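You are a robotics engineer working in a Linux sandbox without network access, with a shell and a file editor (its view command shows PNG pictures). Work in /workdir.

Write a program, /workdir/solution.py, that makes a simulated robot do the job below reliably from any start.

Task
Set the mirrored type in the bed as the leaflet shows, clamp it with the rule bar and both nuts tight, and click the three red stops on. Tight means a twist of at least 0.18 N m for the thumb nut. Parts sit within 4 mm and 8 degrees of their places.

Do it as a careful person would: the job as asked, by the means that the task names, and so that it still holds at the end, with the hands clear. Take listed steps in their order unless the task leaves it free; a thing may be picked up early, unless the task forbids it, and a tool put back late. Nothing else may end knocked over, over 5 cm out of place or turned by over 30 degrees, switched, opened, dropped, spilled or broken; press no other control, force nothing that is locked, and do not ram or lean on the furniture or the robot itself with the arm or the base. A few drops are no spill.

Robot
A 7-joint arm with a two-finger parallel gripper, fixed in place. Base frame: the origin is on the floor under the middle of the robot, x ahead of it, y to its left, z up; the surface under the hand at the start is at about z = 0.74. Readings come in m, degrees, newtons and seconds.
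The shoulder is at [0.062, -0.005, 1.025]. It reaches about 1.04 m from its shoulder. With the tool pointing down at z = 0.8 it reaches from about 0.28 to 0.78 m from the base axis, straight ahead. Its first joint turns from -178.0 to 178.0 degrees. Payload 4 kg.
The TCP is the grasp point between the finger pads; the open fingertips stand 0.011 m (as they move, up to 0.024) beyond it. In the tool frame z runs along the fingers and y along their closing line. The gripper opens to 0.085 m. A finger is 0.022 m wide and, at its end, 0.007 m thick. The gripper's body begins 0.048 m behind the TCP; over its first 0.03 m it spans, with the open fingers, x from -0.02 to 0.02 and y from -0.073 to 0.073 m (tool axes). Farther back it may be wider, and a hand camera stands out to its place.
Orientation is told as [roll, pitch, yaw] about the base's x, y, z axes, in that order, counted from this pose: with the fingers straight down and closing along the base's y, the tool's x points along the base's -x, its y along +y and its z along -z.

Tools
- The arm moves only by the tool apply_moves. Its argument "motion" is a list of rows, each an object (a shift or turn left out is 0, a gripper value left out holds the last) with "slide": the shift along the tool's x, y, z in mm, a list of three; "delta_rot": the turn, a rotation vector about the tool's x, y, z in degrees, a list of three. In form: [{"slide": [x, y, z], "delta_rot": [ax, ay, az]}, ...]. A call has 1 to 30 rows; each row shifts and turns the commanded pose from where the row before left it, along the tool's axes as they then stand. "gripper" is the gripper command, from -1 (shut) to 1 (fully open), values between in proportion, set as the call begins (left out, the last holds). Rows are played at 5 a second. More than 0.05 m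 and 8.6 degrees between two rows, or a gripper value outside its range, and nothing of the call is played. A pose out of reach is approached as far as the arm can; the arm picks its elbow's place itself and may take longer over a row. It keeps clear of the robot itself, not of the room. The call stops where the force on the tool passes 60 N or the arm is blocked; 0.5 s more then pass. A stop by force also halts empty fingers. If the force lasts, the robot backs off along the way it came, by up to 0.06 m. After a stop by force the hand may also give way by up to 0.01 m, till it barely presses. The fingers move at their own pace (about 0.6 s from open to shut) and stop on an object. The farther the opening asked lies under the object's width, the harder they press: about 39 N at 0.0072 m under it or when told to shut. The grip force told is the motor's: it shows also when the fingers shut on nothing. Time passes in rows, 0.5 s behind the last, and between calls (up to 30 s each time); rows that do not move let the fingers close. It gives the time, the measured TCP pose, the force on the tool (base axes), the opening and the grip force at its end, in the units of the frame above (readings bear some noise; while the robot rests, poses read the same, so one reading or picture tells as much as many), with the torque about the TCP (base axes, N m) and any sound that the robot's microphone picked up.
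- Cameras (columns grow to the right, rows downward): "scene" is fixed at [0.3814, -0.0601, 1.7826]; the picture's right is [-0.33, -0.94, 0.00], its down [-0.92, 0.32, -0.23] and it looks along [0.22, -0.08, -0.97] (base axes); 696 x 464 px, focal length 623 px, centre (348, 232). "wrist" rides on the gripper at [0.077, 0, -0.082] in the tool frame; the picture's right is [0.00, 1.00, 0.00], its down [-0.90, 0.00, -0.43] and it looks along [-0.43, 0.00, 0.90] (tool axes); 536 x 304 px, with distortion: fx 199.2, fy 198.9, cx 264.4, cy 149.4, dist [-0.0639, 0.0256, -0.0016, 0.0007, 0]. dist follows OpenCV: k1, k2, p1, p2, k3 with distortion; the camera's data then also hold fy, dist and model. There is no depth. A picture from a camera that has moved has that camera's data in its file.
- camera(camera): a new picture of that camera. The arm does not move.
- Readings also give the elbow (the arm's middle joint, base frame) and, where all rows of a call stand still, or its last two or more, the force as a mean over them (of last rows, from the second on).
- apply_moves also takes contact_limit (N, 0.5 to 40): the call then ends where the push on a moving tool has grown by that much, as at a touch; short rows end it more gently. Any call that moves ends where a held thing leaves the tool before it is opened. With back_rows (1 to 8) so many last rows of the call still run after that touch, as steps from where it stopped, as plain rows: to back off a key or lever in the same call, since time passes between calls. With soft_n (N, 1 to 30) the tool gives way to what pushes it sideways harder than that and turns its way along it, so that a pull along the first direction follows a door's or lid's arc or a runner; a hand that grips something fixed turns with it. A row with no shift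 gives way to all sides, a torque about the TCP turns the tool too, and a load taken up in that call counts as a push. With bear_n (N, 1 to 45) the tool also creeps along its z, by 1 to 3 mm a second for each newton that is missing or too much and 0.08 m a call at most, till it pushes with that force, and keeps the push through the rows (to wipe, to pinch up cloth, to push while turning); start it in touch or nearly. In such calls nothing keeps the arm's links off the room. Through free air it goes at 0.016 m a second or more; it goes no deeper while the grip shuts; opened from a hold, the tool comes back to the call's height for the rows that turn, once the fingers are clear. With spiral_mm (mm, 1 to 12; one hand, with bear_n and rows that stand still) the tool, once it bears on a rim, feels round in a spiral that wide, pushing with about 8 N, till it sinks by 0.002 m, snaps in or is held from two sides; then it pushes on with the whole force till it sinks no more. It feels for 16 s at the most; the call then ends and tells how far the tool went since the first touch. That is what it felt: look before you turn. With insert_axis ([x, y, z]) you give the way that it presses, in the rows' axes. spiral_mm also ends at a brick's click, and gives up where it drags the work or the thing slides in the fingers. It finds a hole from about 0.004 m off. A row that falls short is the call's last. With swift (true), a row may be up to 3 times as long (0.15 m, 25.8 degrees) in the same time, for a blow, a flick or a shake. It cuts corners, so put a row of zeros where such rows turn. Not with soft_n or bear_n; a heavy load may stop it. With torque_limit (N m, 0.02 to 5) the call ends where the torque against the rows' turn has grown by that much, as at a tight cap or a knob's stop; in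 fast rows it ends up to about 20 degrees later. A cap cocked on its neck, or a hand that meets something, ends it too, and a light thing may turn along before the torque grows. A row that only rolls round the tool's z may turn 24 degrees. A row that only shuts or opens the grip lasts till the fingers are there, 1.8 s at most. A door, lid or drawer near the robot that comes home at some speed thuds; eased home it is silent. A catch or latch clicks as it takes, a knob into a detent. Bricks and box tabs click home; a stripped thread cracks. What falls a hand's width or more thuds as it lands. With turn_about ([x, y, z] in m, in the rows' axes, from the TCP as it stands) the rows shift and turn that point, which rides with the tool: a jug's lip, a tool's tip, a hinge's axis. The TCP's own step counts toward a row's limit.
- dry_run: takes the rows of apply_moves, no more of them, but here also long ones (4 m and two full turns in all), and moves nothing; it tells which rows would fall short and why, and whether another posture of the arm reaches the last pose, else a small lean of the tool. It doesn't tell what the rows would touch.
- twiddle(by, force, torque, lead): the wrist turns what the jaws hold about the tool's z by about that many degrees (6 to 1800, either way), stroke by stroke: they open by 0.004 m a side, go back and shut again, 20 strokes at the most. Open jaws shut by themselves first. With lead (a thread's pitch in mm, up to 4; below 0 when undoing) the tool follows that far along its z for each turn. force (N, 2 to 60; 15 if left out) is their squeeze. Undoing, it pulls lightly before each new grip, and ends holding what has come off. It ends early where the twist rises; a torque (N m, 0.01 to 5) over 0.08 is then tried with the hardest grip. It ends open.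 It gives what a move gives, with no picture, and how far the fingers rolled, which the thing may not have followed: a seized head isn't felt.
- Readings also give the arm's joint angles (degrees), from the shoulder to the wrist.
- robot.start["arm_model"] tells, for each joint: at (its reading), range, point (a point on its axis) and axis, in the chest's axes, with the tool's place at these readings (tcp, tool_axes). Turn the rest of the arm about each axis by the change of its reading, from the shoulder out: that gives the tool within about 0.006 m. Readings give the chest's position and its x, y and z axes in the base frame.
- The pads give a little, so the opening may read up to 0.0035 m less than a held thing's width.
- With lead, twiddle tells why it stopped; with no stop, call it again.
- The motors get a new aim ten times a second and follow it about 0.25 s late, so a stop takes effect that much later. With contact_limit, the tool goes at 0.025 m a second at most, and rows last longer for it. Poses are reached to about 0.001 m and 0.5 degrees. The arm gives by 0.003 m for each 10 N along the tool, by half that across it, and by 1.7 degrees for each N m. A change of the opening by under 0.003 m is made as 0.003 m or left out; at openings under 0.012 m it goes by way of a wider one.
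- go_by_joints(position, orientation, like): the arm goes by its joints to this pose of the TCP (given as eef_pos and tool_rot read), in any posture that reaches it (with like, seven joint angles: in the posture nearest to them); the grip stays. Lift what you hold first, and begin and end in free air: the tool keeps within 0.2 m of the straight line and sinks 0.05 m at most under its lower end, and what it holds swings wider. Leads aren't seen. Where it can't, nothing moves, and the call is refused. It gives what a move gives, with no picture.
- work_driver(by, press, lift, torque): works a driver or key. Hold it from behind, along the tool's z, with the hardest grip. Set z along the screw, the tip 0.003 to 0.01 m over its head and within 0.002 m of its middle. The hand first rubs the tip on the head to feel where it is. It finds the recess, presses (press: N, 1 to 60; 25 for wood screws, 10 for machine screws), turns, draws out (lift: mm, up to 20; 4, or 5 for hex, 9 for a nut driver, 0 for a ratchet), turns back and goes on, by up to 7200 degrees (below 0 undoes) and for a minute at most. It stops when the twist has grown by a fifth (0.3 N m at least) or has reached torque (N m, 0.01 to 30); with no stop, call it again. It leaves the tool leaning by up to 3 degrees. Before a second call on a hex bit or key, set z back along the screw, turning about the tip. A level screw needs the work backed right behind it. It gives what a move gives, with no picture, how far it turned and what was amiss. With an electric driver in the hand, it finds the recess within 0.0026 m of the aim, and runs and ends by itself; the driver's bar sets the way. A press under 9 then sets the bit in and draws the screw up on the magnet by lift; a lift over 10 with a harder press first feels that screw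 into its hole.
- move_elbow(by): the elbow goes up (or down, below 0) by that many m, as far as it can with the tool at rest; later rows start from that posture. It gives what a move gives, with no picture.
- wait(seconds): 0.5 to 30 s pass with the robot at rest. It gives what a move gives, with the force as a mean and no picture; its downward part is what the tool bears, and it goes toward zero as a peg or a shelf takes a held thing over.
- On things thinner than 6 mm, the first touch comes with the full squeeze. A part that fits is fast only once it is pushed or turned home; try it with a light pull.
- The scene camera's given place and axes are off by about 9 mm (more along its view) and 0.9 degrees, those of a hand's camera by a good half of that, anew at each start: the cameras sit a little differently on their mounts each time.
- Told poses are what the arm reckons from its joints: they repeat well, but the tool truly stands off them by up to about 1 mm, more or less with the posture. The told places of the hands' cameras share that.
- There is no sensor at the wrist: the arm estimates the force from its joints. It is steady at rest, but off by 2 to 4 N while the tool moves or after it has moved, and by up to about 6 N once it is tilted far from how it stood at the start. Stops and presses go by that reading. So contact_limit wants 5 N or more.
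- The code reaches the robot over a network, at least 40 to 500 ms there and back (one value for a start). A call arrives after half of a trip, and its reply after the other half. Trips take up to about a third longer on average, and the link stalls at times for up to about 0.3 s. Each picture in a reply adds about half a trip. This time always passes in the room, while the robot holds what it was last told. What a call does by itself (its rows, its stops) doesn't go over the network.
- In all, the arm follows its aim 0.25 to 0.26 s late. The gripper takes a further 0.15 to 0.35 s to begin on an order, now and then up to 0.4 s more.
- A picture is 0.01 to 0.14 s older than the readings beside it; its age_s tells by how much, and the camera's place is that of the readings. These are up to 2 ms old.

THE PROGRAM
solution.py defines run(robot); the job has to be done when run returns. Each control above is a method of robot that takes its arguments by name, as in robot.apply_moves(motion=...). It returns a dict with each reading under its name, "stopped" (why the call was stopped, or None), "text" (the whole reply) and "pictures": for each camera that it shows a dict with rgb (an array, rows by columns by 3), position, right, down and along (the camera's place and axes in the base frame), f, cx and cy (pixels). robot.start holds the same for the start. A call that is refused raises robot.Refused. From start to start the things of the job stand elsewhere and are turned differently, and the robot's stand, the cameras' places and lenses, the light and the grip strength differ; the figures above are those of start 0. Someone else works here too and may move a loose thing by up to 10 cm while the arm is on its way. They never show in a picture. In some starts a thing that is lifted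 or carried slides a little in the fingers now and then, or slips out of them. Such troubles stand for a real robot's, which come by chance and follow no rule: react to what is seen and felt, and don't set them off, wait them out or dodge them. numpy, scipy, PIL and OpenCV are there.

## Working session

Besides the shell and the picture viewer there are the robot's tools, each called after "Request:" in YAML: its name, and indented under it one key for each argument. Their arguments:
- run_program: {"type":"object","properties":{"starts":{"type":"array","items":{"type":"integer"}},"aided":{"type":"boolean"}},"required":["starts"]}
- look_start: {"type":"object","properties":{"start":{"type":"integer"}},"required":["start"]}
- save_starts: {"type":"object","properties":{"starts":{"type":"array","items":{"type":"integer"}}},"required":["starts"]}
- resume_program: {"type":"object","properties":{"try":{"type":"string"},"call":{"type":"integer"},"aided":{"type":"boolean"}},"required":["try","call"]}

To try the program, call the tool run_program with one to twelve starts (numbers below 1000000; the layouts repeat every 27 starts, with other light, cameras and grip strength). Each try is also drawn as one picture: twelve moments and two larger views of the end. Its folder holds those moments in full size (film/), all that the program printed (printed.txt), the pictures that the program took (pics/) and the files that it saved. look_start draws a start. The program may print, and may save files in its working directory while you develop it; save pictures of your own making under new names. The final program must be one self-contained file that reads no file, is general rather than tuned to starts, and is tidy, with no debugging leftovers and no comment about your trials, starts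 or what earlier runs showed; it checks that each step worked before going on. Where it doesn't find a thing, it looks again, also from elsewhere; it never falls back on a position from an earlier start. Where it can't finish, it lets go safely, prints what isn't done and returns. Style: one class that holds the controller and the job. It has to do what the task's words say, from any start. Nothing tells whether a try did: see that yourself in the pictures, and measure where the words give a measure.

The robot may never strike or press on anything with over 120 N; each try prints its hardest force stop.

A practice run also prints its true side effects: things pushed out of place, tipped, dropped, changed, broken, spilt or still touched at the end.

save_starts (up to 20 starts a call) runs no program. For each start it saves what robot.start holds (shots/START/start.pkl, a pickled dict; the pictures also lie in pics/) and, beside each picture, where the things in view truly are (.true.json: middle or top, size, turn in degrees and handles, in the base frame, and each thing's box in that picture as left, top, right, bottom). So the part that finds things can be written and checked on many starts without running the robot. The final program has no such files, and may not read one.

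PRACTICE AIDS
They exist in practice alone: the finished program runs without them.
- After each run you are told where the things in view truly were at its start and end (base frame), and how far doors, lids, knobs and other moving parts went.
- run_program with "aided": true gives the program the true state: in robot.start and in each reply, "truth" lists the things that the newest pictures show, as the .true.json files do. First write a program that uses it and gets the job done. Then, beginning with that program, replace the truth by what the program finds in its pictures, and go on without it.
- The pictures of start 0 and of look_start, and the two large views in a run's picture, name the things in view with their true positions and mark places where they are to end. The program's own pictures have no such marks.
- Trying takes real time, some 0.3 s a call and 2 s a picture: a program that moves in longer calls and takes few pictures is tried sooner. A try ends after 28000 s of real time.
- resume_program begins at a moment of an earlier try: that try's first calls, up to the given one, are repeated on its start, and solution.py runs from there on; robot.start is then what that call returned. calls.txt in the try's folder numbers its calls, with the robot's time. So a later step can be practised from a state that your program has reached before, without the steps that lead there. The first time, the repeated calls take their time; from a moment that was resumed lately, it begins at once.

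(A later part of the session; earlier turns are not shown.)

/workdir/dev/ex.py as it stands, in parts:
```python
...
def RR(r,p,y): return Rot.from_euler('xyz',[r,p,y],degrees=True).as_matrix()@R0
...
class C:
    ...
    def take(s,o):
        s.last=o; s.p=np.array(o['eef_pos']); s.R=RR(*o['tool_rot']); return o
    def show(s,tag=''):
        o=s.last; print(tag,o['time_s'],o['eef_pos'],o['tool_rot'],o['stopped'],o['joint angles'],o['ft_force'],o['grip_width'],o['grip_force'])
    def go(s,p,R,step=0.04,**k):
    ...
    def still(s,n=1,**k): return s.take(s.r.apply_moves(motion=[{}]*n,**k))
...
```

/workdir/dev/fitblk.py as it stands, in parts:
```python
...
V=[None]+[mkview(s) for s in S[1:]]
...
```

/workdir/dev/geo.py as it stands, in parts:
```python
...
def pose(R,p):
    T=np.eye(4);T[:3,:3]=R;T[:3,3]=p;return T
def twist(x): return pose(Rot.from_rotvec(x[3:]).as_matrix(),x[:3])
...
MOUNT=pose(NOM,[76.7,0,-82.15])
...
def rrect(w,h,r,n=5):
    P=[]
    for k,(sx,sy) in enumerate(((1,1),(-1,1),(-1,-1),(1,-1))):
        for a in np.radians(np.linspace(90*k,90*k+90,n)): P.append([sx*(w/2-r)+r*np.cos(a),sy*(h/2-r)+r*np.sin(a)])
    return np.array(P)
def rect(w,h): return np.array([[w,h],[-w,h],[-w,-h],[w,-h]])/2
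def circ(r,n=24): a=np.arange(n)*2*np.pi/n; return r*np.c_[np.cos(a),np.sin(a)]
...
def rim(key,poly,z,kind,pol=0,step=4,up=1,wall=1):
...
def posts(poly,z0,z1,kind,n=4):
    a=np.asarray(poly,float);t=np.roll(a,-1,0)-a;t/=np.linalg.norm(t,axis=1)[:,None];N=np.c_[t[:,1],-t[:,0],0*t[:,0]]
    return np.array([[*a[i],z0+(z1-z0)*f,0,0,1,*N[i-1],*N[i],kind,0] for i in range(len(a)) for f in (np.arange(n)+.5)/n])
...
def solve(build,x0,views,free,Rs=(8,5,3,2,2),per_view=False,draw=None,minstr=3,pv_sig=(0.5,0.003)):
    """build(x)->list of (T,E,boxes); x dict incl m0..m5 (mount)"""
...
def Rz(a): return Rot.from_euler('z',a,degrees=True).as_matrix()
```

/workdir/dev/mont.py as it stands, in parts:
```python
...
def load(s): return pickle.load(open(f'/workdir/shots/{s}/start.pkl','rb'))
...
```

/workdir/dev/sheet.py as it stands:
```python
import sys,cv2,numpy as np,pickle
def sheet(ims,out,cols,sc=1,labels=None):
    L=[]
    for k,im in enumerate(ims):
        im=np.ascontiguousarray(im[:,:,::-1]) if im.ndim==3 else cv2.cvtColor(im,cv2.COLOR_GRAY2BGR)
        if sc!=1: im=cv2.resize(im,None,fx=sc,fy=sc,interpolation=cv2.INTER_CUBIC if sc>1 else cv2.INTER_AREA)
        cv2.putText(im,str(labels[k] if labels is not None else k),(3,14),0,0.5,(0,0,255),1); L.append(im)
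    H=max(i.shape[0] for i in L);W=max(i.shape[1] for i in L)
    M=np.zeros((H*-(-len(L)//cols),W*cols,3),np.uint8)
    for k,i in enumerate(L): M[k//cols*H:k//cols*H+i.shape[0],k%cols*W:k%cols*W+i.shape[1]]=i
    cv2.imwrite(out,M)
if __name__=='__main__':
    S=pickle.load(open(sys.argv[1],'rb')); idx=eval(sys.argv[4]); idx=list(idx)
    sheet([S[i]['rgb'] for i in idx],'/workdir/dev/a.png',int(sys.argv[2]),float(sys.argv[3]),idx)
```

View /workdir/dev/a.png

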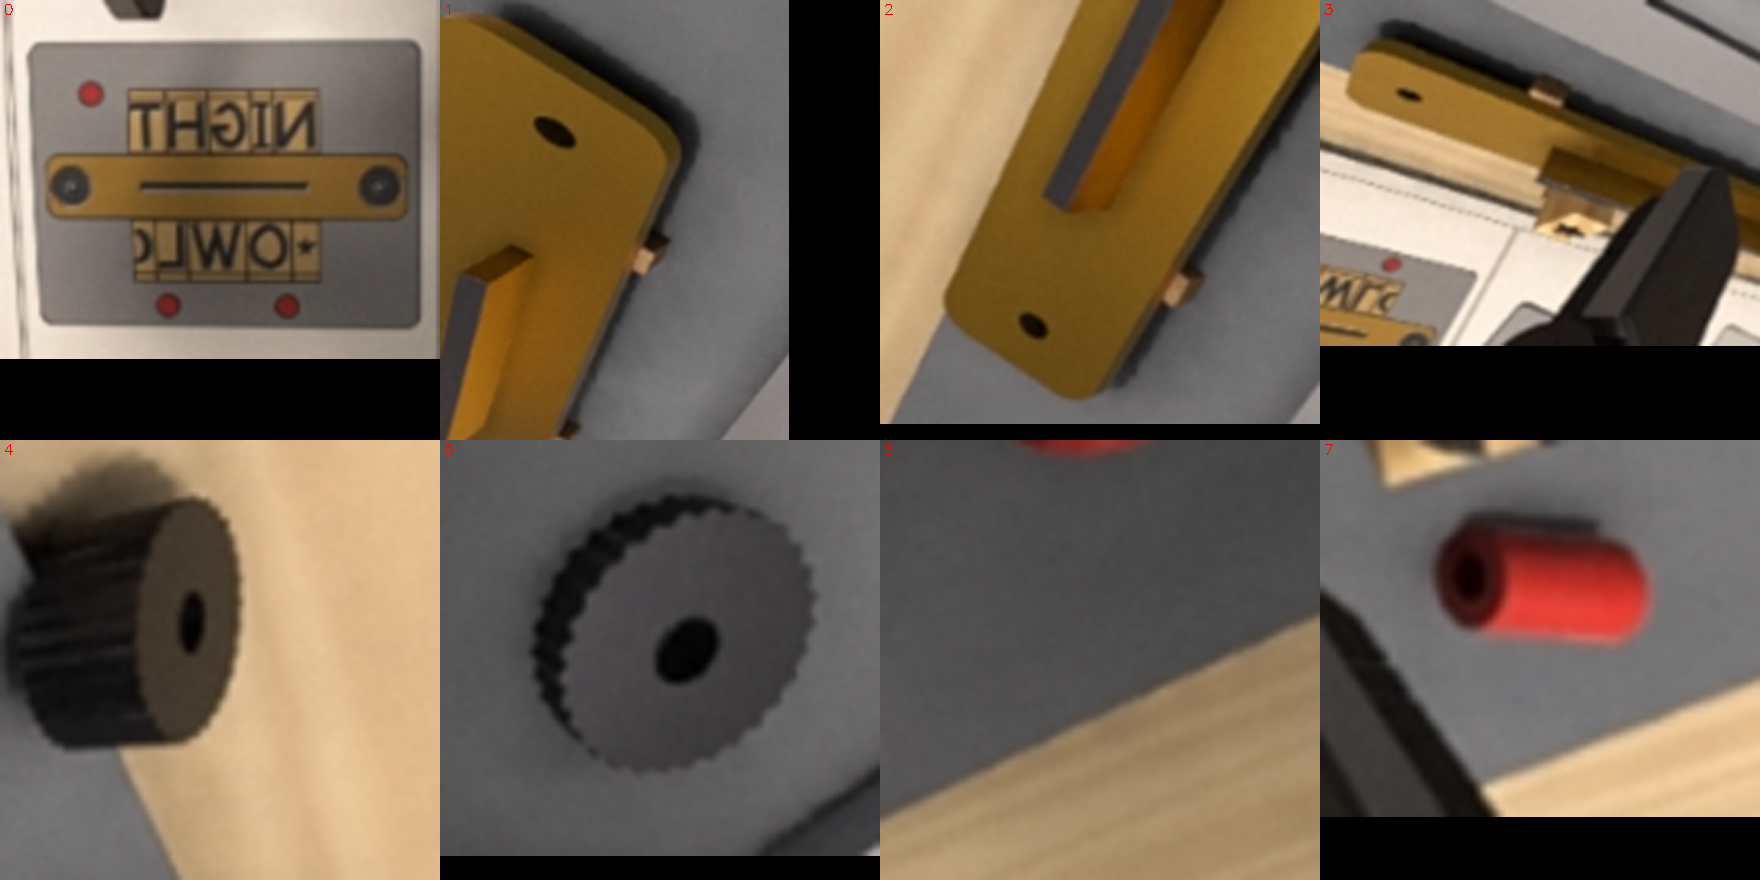

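```bash
cd /workdir/dev; cat > fitrest.py <<'E'
from fitblk import *
def R3(x): return Rot.from_euler('xyz',[x['rx'],x['ry'],x['yaw']],degrees=True).as_matrix()
def pr(k,x): print(k,{k:round(float(v),2) for k,v in x.items() if k[0]!='m'})
x=dict(x=701,y=125,z=761,yaw=-90,rx=0,ry=0,L=214,W=38,r=6,t=4,hx=92,hr=3.4,rl=100,rw=4,rh=13,**mt)
def build(x):
    O=rrect(x['L'],x['W'],x['r']);Rb=rect(x['rl'],x['rw'])
    E=[rim('o',O,0,0),rim('o',O,-x['t'],1),rim('r',Rb,x['rh'],0),rim('r',Rb,0,1),posts(Rb,0,x['rh'],0)]+[rim('h',circ(x['hr'],16)+[s*x['hx'],0],0,0,1) for s in (1,-1)]
    return [(pose(R3(x),[x['x'],x['y'],x['z']]),np.vstack(E),[((-x['rl']/2,-x['rw']/2,0),(x['rl']/2,x['rw']/2,x['rh']))])]
x,pv,C=solve(build,x,[V[i] for i in [3,7,9,40,44]+list(range(46,54))],[k for k in x if k[0]!='m'],Rs=(6,5,4,3,2,2,1.5,1.5),draw=[1,3,5,9]); pr('bar',x)
import shutil; shutil.copy('a.png','b.png')
x=dict(x=542,y=-25,z=749.3,yaw=0,rx=0,ry=0,r=12.5,h=11,hr=3,**mt)
def build(x):
    E=[rim('n',circ(x['r'],36),x['h'],0),rim('n',circ(x['r'],36),0,1),posts(circ(x['r'],72),0,x['h'],2),rim('nh',circ(x['hr'],16),x['h'],0,1)]
    return [(pose(R3(x),[x['x'],x['y'],x['z']]),np.vstack(E),[])]
x,pv,C=solve(build,x,[V[i] for i in list(range(1,22))+list(range(38,46))],'x y z r h hr'.split(),Rs=(4,3,2,2,1.5,1.5)); pr('nut',x)
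best=[]
for yaw in (-7,173):
  x=dict(x=664,y=-57,z=756.3,yaw=yaw,rx=0,ry=90,r=7,h=21,hr=3,**mt)
  for yaw2 in (0,90):
    x['yaw']=yaw+yaw2
    def build(x):
        E=[rim('s',circ(x['r'],24),x['h']/2,0),rim('s',circ(x['r'],24),-x['h']/2,0,up=-1),posts(circ(x['r'],72),-x['h']/2,x['h']/2,2,8),rim('sh',circ(x['hr'],16),x['h']/2,1,1,wall=1)]
        E[-1][:,9:12]=E[-1][:,6:9]
        return [(pose(R3(x),[x['x'],x['y'],x['z']]),np.vstack(E),[])]
    y,pv,C=solve(build,x,[V[i] for i in list(range(38,46))],'x y z yaw r h hr'.split(),Rs=(4,3,2,2,1.5,1.5)); pr('stop',y)
E
python3 fitrest.py; python3 -c "
import cv2;a=cv2.imread('b.png');cv2.imwrite('b.png',cv2.resize(a,None,fx=.7,fy=.7,interpolation=cv2.INTER_AREA))"
```

```text
n 2092 mad 0.256
bar {'x': 700.9, 'y': 125.26, 'z': 761.72, 'yaw': -89.86, 'rx': 0.04, 'ry': -0.04, 'L': 214.11, 'W': 38.14, 'r': 7.94, 't': 5.25, 'hx': 92.05, 'hr': 3.29, 'rl': 99.66, 'rw': 4.99, 'rh': 11.93}
n 1144 mad 0.337
nut {'x': 542.23, 'y': -24.79, 'z': 749.61, 'yaw': 0.0, 'rx': 0.0, 'ry': 0.0, 'r': 12.58, 'h': 10.18, 'hr': 3.01}
n 104 mad 0.398
stop {'x': 663.2, 'y': -56.01, 'z': 756.89, 'yaw': -9.77, 'rx': 0.0, 'ry': 90.0, 'r': 6.73, 'h': 19.57, 'hr': 3.0}
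n 108 mad 0.334
stop {'x': 664.06, 'y': -56.34, 'z': 757.57, 'yaw': 86.89, 'rx': 0.0, 'ry': 90.0, 'r': 5.62, 'h': 21.31, 'hr': 1.21}
n 136 mad 0.478
stop {'x': 663.65, 'y': -56.63, 'z': 755.71, 'yaw': 175.58, 'rx': 0.0, 'ry': 90.0, 'r': 6.4, 'h': 19.99, 'hr': 6.71}
n 96 mad 0.324
stop {'x': 663.74, 'y': -56.28, 'z': 757.84, 'yaw': 261.66, 'rx': 0.0, 'ry': 90.0, 'r': 6.01, 'h': 20.48, 'hr': 7.01}
```

View /workdir/dev/b.png

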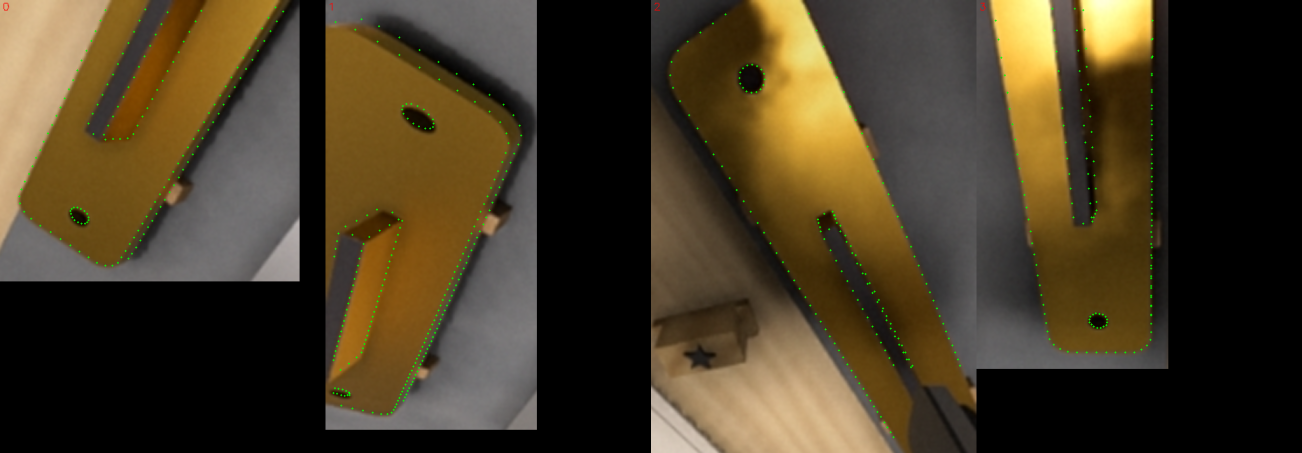

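```bash
cd /workdir
cd dev; cat > fitmat.py <<'E'
from fitblk import *
def pr(k,x): print(k,{k:round(float(v),2) for k,v in x.items() if k[0]!='m'})
x=dict(x=593,y=125,z=749,yaw=-90,L=640,W=260,sx=50,sy=108,sw=8,sl=44,sh=8,**mt)
def build(x):
    E=[rim('o',rect(x['L'],x['W']),0,0,0,10)]
    return [(pose(Rz(x['yaw']),[x['x'],x['y'],x['z']]),np.vstack(E),[])]
x,pv,C=solve(build,x,V[1:55],'x y z yaw L W'.split(),Rs=(30,20,10,6,3,2,1.5)); pr('mat',x)
x=dict(x=820,y=125,z=741,yaw=-90,lean=45,L=420,W=297,**mt)
import json
Vs=list(V[46:54])+[V[i] for i in (1,2,22,25,34,35,36,37,38,39,45)]
def build(x):
    E=[rim('l',rect(x['L'],x['W'])+[0,x['W']/2],0,0,0,10)]
    return [(pose(Rz(x['yaw'])@Rot.from_euler('x',x['lean'],degrees=True).as_matrix(),[x['x'],x['y'],x['z']]),np.vstack(E),[])]
# scene view based estimate
import glob
d=pickle.load(open('../shots/12/start.pkl','rb'))['pictures']['scene']
Mt=MOUNT@twist(np.array([mt[f'm{i}'] for i in range(6)])*[1,1,1,.001,.001,.001])
def ray(run,n,u,v):
    j=json.load(open(f'../runs/{run}/pics/{n}_wrist.json')); Rc=np.array([j['right'],j['down'],j['along']]).T
    C=pose(Rc,np.array(j['position'])*1000)@np.linalg.inv(MOUNT)@Mt
    K=np.array([[j['f'],0,j['cx']],[0,j['fy'],j['cy']],[0,0,1]]); p=cv2.undistortPoints(np.array([[[u,v]]],float),K,np.array(j['dist']))[0,0]
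    r=C[:3,:3]@[*p,1]; return C[:3,3],r/np.linalg.norm(r)
def tri(obs):
    A=0;b=0
    for o in obs:
        c,r=ray('004_start12',*o); P=np.eye(3)-np.outer(r,r); A=A+P; b=b+P@c
    return np.linalg.solve(A,b).round(1)
k=536/900.5
print('foot -y',tri([('002',299*k,175*k),('004',(1136-900.5)*k,88*k),('007',402*k,(600-511)*k),('009',(1100-900.5)*k,(604-511)*k)]))
print('foot +y',tri([('002',729*k,178*k),('004',(1770-900.5)*k,91*k),('012',818*k,(1123-1022)*k)]))
print('row line top -y',tri([('014',(1317-900.5)*k,(1480-1022)*k),('016',220*k,(1993-1533)*k),('002',297*k,468*k),('019',(983-900.5)*k,(1994-1533)*k)]))
E
python3 fitmat.py
python3 - <<'E'
import pickle,cv2,numpy as np
from sheet import sheet
from geo import *
from ex import RR
ims=[]
for s in (12,14,2,5,22,16):
    d=pickle.load(open(f'../shots/{s}/start.pkl','rb')); c=d['pictures']['scene']; Rc=np.array([c['right'],c['down'],c['along']]).T
    def pj(P): 
        q=(np.array(d['eef_pos'])+np.array(P)@RR(*d['tool_rot']).T/1000-c['position'])@Rc; return q[...,:2]/q[...,2:]*c['f']+[c['cx'],c['cy']]
    u=pj([30,0,-80]).astype(int); im=cv2.copyMakeBorder(c['rgb'],200,200,200,200,0)[u[1]+100:u[1]+300,u[0]+100:u[0]+300]
    im=cv2.resize((255*(im/255)**.6).astype(np.uint8),None,fx=2.5,fy=2.5,interpolation=cv2.INTER_CUBIC)
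    for P in ([0,0,0],[77,0,-82],[0,42,11],[0,-42,11],[0,0,-142]): cv2.circle(im,tuple(((pj(P)-u+100)*2.5).astype(int)),3,(0,255,0),-1)
    ims.append(im)
sheet(ims,'a.png',3)
E
```

```text
n 2223 mad 0.356
mat {'x': 592.99, 'y': 125.26, 'z': 748.86, 'yaw': -89.86, 'L': 639.24, 'W': 269.86, 'sx': 50.0, 'sy': 108.0, 'sw': 8.0, 'sl': 44.0, 'sh': 8.0}
foot -y [808.2 -17.7 746. ]
foot +y [809.4 400.  747.1]
row line top -y [944.3 -11.5 979.3]
```

View /workdir/dev/a.png

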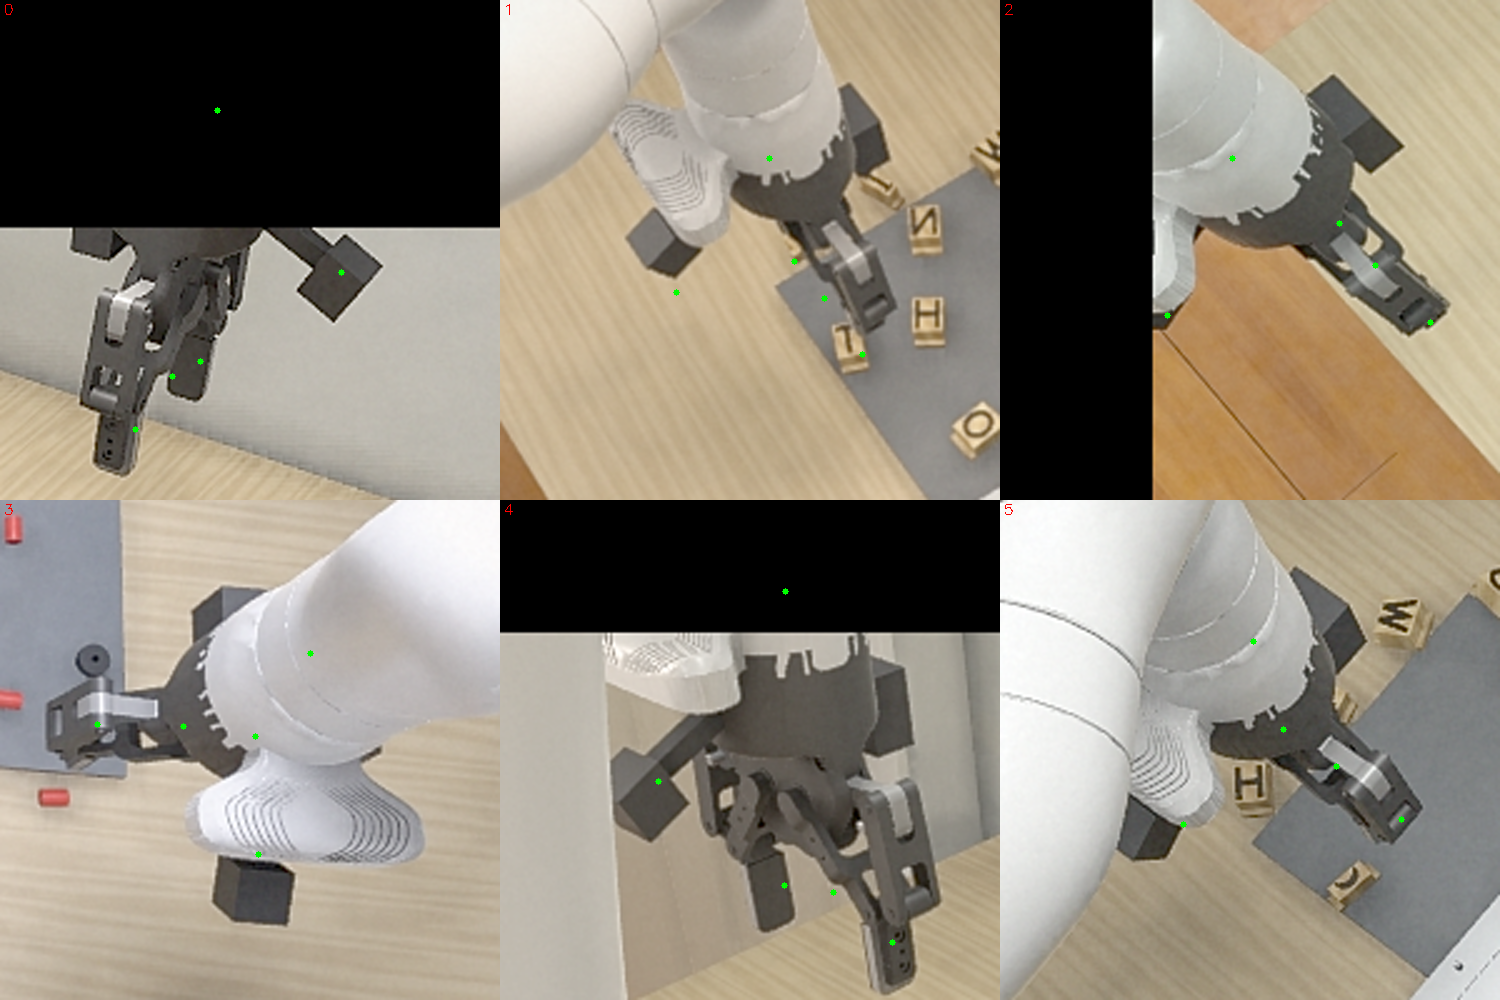

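```bash
cd /workdir
cat > solution.py <<'E'
import sys; sys.path.insert(0,'/workdir/dev')
from ex import *
def run(robot):
    c=C(robot); rng=np.random.default_rng(0)
    def err(p,R): return np.r_[(p-c.p)*1000,np.degrees(Rot.from_matrix(R@c.R.T).as_rotvec())]
    def step(e,pad=0,**k):
        c.take(robot.apply_moves(motion=[{'slide':list(c.R.T@e[:3]),'delta_rot':list(c.R.T@e[3:])}]+[{}]*pad,**k))
    for t in range(4):
        p=np.array([rng.uniform(.45,.68),rng.uniform(-.2,.3),.83]); yaw=rng.uniform(90,270); R=RR(0,0,yaw)
        az=np.degrees(np.arctan2(p[1],p[0]-.06))
        c.take(robot.go_by_joints(position=list(p+[0,0,.05]),orientation=[0,0,yaw],like=[az,40,0,80,0,60,yaw-az-180]))
        c.go(p,R,step=.01); print('arrive',err(p,R).round(2))
        for i in range(5):
            step(err(p,R)*(1 if t<2 else .6),pad=1); print('  trim',err(p,R).round(2),c.last['ft_force'])
        for i in range(4):
            p=p-[0,0,.002]; step(np.array([0,0,-2.,0,0,0]),pad=1); print('  down',err(p,R).round(2),c.last['ft_force'])
    p=np.array([.553,.125,.80]); R=RR(0,0,180)
    c.go(c.p+[0,0,.03],c.R); c.go(p+[0,0,.05],R,gripper=-1); c.go(p,R); c.still(2); c.show('above')
    o=c.go(p-[0,0,.03],R,step=.001,contact_limit=5); c.show('touch'); print(o['text'])
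    c.still(2); c.show('still')
    for i in range(3): step(np.array([0,0,-1.,0,0,0]),pad=1); c.show('press')
    for i in range(3): step(np.array([0,0,2.,0,0,0]),pad=1); c.show('up')
    o=c.take(robot.apply_moves(motion=[{}]*10,bear_n=10)); c.show('bear'); print(o['text'])
    c.still(2); c.show('still')
    for i in range(2): step(np.array([0,0,5.,0,0,0]),pad=1); c.show('up')
    o=c.go(c.p-[0,0,.03],R,step=.005,contact_limit=5); c.show('touch fast')
    step(np.array([0,0,30.,0,0,0]),pad=1); c.show('up')
E
```

```text
(no output)
```

Request:
run_program:
  starts: [12]

```text
start 12: the program ran to its end; ended at 99 s after 62 calls; force stops 0; side effects: none; picture: runs/007_start12/film.png
truly, at the start (base frame, m): type bed middle [0.553, 0.125, 0.764], turned -90.0 degrees; letter n block middle [0.516, 0.365, 0.761], turned -20.0 degrees; letter i block middle [0.716, 0.475, 0.752], turned 167.0 degrees; letter g block middle [0.604, -0.04, 0.761], turned 161.0 degrees; letter h block middle [0.547, 0.47, 0.752], turned 84.0 degrees; letter t block middle [0.617, 0.47, 0.752], turned 94.0 degrees; star block middle [0.767, 0.103, 0.752], turned 75.0 degrees; letter o block middle [0.634, 0.339, 0.761], turned -52.0 degrees; letter w block middle [0.699, 0.359, 0.761], turned -16.0 degrees; letter l block middle [0.641, 0.409, 0.761], turned 170.0 degrees; moon block middle [0.459, 0.386, 0.761], turned -156.0 degrees; brass rule bar middle [0.701, 0.125, 0.766], turned -90.0 degrees; thumb nut middle [0.542, -0.025, 0.754], turned -68.0 degrees; thumb nut middle [0.452, -0.029, 0.752], turned -82.0 degrees; lay stop middle [0.664, -0.057, 0.756], turned 83.0 degrees; lay stop middle [0.534, -0.13, 0.756], turned 176.0 degrees
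truly, at the end (base frame, m): type bed middle [0.553, 0.125, 0.764], turned -90.0 degrees; letter n block middle [0.516, 0.365, 0.761], turned -20.0 degrees; letter i block middle [0.716, 0.475, 0.752], turned 167.0 degrees; letter g block middle [0.625, -0.129, 0.761], turned 164.0 degrees; letter h block middle [0.547, 0.47, 0.752], turned 84.0 degrees; letter t block middle [0.617, 0.47, 0.752], turned 94.0 degrees; star block middle [0.767, 0.103, 0.752], turned 75.0 degrees; letter o block middle [0.634, 0.339, 0.761], turned -52.0 degrees; letter w block middle [0.699, 0.359, 0.761], turned -16.0 degrees; letter l block middle [0.641, 0.409, 0.761], turned 170.0 degrees; moon block middle [0.459, 0.386, 0.761], turned -156.0 degrees; brass rule bar middle [0.701, 0.125, 0.766], turned -90.0 degrees; thumb nut middle [0.542, -0.025, 0.754], turned -68.0 degrees; thumb nut middle [0.453, -0.03, 0.752], turned -77.0 degrees; lay stop middle [0.533, -0.133, 0.756], turned -104.0 degrees; grey work board middle [0.593, 0.125, 0.748], turned -90.0 degrees
1.0247]
chest axes: [[1.0, 0.0, 0.0], [0.0, 1.0, 0.0], [0.0, 0.0, 1.0]]
stopped in row 19: the force on the tool changed by as much as was asked; the commanded pose now lies on the row's line, as far along as the tool got
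still 84.2 [0.553, 0.125, 0.785] [0.0, 0.0, -179.9] None [15.1, 44.5, 1.7, 92.7, -1.7, 42.9, -12.6] [1.1, -3.2, 2.2] 0.0 17.2
press 85.3 [0.5531, 0.125, 0.7849] [0.0, 0.0, -179.9] None [15.1, 44.5, 1.7, 92.7, -1.7, 42.9, -12.6] [0.8, -3.3, 4.2] 0.0 17.4
press 86.4 [0.5531, 0.125, 0.7849] [0.0, 0.0, -179.9] None [15.1, 44.5, 1.7, 92.7, -1.7, 42.9, -12.6] [0.2, -3.5, 6.2] 0.0 16.3
press 87.5 [0.5531, 0.125, 0.7848] [0.0, 0.0, -179.9] None [15.1, 44.5, 1.7, 92.7, -1.7, 42.9, -12.6] [-0.3, -3.6, 8.0] 0.0 16.8
up 88.5 [0.5531, 0.125, 0.7849] [0.0, 0.0, -179.9] None [15.1, 44.5, 1.7, 92.7, -1.7, 42.9, -12.6] [0.7, -3.2, 4.6] 0.0 16.7
up 89.6 [0.5529, 0.1247, 0.7859] [0.0, -0.1, -179.9] None [15.1, 44.4, 1.7, 92.6, -1.7, 43.0, -12.6] [0.9, -1.7, 1.7] 0.0 21.1
up 90.7 [0.5526, 0.1249, 0.7873] [0.0, 0.0, -179.9] None [15.1, 44.2, 1.7, 92.7, -1.6, 43.2, -12.6] [1.6, -0.5, 0.3] 0.0 19.9
bear 93.4 [0.5532, 0.1249, 0.7849] [0.0, 0.0, -179.9] None [15.1, 44.5, 1.6, 92.7, -1.7, 42.9, -12.6] [-3.0, -1.4, 10.4] 0.0 16.8
time_s: 93.4
eef_pos: [0.5532, 0.1249, 0.7849]
tool_rot: [0.0, 0.0, -179.9]
ft_force: [-3.0, -1.4, 10.4]
mean force: [-2.45, -1.29, 9.16]
wrist_torque: [-0.04, -0.01, 0.14]
grip_width: 0.0
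grip_force: 16.8
joint angles: [15.1, 44.5, 1.6, 92.7, -1.7, 42.9, -12.6]
elbow: [0.346, 0.0719, 1.325]
joints allow a turn about the tool's z of: [210.0, -240.0]
chest position: [-0.0002, -0.0001, 1.0247]
chest axes: [[1.0, 0.0, 0.0002], [0.0, 1.0, 0.0001], [-0.0002, -0.0001, 1.0]]
still 94.4 [0.5532, 0.125, 0.7849] [0.0, 0.0, -179.9] None [15.1, 44.5, 1.6, 92.6, -1.7, 42.9, -12.6] [-2.9, -1.3, 10.5] 0.0 17.1
up 95.5 [0.5531, 0.1249, 0.7851] [0.0, 0.0, -179.9] None [15.1, 44.5, 1.6, 92.7, -1.7, 42.9, -12.6] [0.7, -1.2, 1.3] 0.0 16.9
up 96.6 [0.553, 0.1249, 0.7901] [0.0, 0.0, -179.9] None [15.1, 44.0, 1.7, 92.5, -1.6, 43.6, -12.6] [-0.3, -1.0, 1.9] 0.0 20.8
touch fast 97.9 [0.5528, 0.1247, 0.7849] [0.0, -0.1, -179.9] stopped in row 3: the force on the tool changed by as much as was asked; the commanded pose now lies on the row's line, as far along as the tool got [15.1, 44.5, 1.7, 92.7, -1.7, 42.9, -12.6] [2.1, 0.5, 1.2] 0.0 17.1
up 99.0 [0.5529, 0.1252, 0.8149] [0.0, 0.0, -179.9] None [15.2, 41.6, 1.7, 91.6, -1.5, 46.9, -12.7] [0.7, -0.8, 0.5] 0.0 20.8
```

```bash
cd /workdir; cat runs/007_start12/printed.txt | cut -c1-200 | sed 's/None \[[^]]*\]//' | grep -v -e ^chest -e ^elbow -e ^joint -e ^grip -e ^tool_rot -e ^time_s
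```

```text
arrive [-0.5  -0.31  0.1   0.03 -0.2  -0.12]
  trim [-0.5  -0.11 -0.2  -0.24  0.27 -0.12] [-0.4, -0.6, 2.0]
  trim [ 0.2  -0.11 -0.1   0.19  0.12  0.38] [1.0, -0.8, 1.6]
  trim [ 0.3  -0.11  0.1   0.19  0.13 -0.12] [1.1, -1.7, 1.3]
  trim [-0.3   0.79  0.2  -0.19 -0.13 -0.12] [0.3, -1.1, -0.1]
  trim [ 0.2  -0.01  0.4  -0.19 -0.13 -0.12] [-0.5, -2.0, 0.3]
  down [ 0.2  -0.11  0.5  -0.19 -0.13 -0.12] [1.3, -1.2, 1.5]
  down [ 0.4  -0.11  0.4  -0.19 -0.13 -0.12] [1.9, -1.4, 2.7]
  down [ 0.2  -0.11  0.3  -0.19 -0.13 -0.12] [1.7, 0.6, 2.2]
  down [ 0.2  -0.11  0.3  -0.19 -0.13 -0.12] [1.3, -1.2, 3.4]
arrive [0.3  0.24 0.8  0.   0.   0.1 ]
  trim [ 0.1   0.24 -0.8  -0.07  0.12  0.1 ] [0.7, -0.2, 2.6]
  trim [ 0.2   0.04  0.6   0.21 -0.37 -0.4 ] [0.8, -0.9, 1.2]
  trim [-0.4  -0.16 -0.1  -0.07  0.12  0.1 ] [0.6, -1.0, 0.2]
  trim [ 0.4   0.44  0.1  -0.07  0.12  0.1 ] [1.0, -0.7, 0.4]
  trim [-0.4  -0.06  0.   -0.1   0.03  0.1 ] [2.2, -0.4, 0.2]
  down [-0.3  -0.06  0.1  -0.1   0.03  0.1 ] [0.5, -2.0, -0.1]
  down [-0.1  -0.06  0.1  -0.1   0.03  0.1 ] [1.3, -1.6, 1.2]
  down [-0.4  -0.16  0.1  -0.1   0.03  0.1 ] [2.9, -0.4, 0.5]
  down [ 0.   -0.16  0.2  -0.1   0.03  0.1 ] [1.4, -1.3, 1.9]
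arrive [ 0.83  0.25  0.6   0.3   0.04 -0.05]
  trim [-0.07 -0.25  0.3   0.28  0.14 -0.05] [-0.7, -1.3, 1.1]
  trim [-0.17 -0.15  0.3  -0.18 -0.13 -0.05] [-1.3, -0.3, 0.7]
  trim [-0.37 -0.05 -0.8  -0.18 -0.13 -0.05] [-0.4, -0.9, 1.2]
  trim [-0.27 -0.15  0.4  -0.18 -0.13 -0.05] [1.0, 0.4, 1.0]
  trim [-0.17 -0.25  0.2   0.28  0.14 -0.05] [1.0, -0.5, -0.1]
  down [ 0.03 -0.15  0.3   0.28  0.14 -0.05] [0.8, -0.1, 1.9]
  down [ 0.43  0.35  0.1   0.28  0.14 -0.05] [-0.3, -0.8, 1.4]
  down [ 0.23 -0.25 -0.1   0.28  0.14 -0.05] [2.0, 0.3, 0.8]
  down [ 0.23  0.15  0.    0.28  0.14 -0.05] [0.9, -1.0, 2.0]
arrive [ 0.47 -0.17  0.   -0.2  -0.1   0.19]
  trim [-0.03  0.13 -0.5   0.3   0.3   0.29] [1.0, -1.4, 1.0]
  trim [-0.03  0.23 -0.3  -0.2  -0.   -0.21] [1.0, 0.2, 0.9]
  trim [-0.03  0.23 -0.4  -0.2  -0.   -0.21] [1.0, 0.2, 0.9]
  trim [ 0.07 -0.17  0.1   0.3  -0.1   0.09] [0.1, -0.5, 1.3]
  trim [ 0.07 -0.17 -0.1   0.3   0.    0.09] [0.1, -0.5, 1.3]
  down [ 0.27 -0.37  0.3   0.3  -0.1   0.09] [1.0, -0.3, 3.0]
  down [ 0.27 -0.17  0.4   0.3  -0.1   0.09] [1.4, -2.1, 1.9]
  down [ 0.17 -0.37  0.4   0.3  -0.1   0.09] [0.0, -0.8, 1.1]
  down [ 0.17 -0.07  0.3   0.3  -0.1   0.09] [0.4, 0.0, 2.9]
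above 78.7 [0.5528, 0.1249, 0.8002] [0.0, 0.0, -179.9]  [-0.6, -1.2, 2.5] 0.0 20.7
touch 83.2 [0.5529, 0.125, 0.7849] [0.0, 0.0, -179.9] stopped in row 19: the force on the tool changed by as much as was asked; the commanded pose now lies on the row's line, as far along as the tool 
eef_pos: [0.5529, 0.125, 0.7849]
ft_force: [1.0, -3.2, 2.4]
wrist_torque: [0.4, 0.07, 0.06]
stopped in row 19: the force on the tool changed by as much as was asked; the commanded pose now lies on the row's line, as far along as the tool got
still 84.2 [0.553, 0.125, 0.785] [0.0, 0.0, -179.9]  [1.1, -3.2, 2.2] 0.0 17.2
press 85.3 [0.5531, 0.125, 0.7849] [0.0, 0.0, -179.9]  [0.8, -3.3, 4.2] 0.0 17.4
press 86.4 [0.5531, 0.125, 0.7849] [0.0, 0.0, -179.9]  [0.2, -3.5, 6.2] 0.0 16.3
press 87.5 [0.5531, 0.125, 0.7848] [0.0, 0.0, -179.9]  [-0.3, -3.6, 8.0] 0.0 16.8
up 88.5 [0.5531, 0.125, 0.7849] [0.0, 0.0, -179.9]  [0.7, -3.2, 4.6] 0.0 16.7
up 89.6 [0.5529, 0.1247, 0.7859] [0.0, -0.1, -179.9]  [0.9, -1.7, 1.7] 0.0 21.1
up 90.7 [0.5526, 0.1249, 0.7873] [0.0, 0.0, -179.9]  [1.6, -0.5, 0.3] 0.0 19.9
bear 93.4 [0.5532, 0.1249, 0.7849] [0.0, 0.0, -179.9]  [-3.0, -1.4, 10.4] 0.0 16.8
eef_pos: [0.5532, 0.1249, 0.7849]
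ft_force: [-3.0, -1.4, 10.4]
mean force: [-2.45, -1.29, 9.16]
wrist_torque: [-0.04, -0.01, 0.14]
still 94.4 [0.5532, 0.125, 0.7849] [0.0, 0.0, -179.9]  [-2.9, -1.3, 10.5] 0.0 17.1
up 95.5 [0.5531, 0.1249, 0.7851] [0.0, 0.0, -179.9]  [0.7, -1.2, 1.3] 0.0 16.9
up 96.6 [0.553, 0.1249, 0.7901] [0.0, 0.0, -179.9]  [-0.3, -1.0, 1.9] 0.0 20.8
touch fast 97.9 [0.5528, 0.1247, 0.7849] [0.0, -0.1, -179.9] stopped in row 3: the force on the tool changed by as much as was asked; the commanded pose now lies on the row's line, as far along as the
up 99.0 [0.5529, 0.1252, 0.8149] [0.0, 0.0, -179.9]  [0.7, -0.8, 0.5] 0.0 20.8
```

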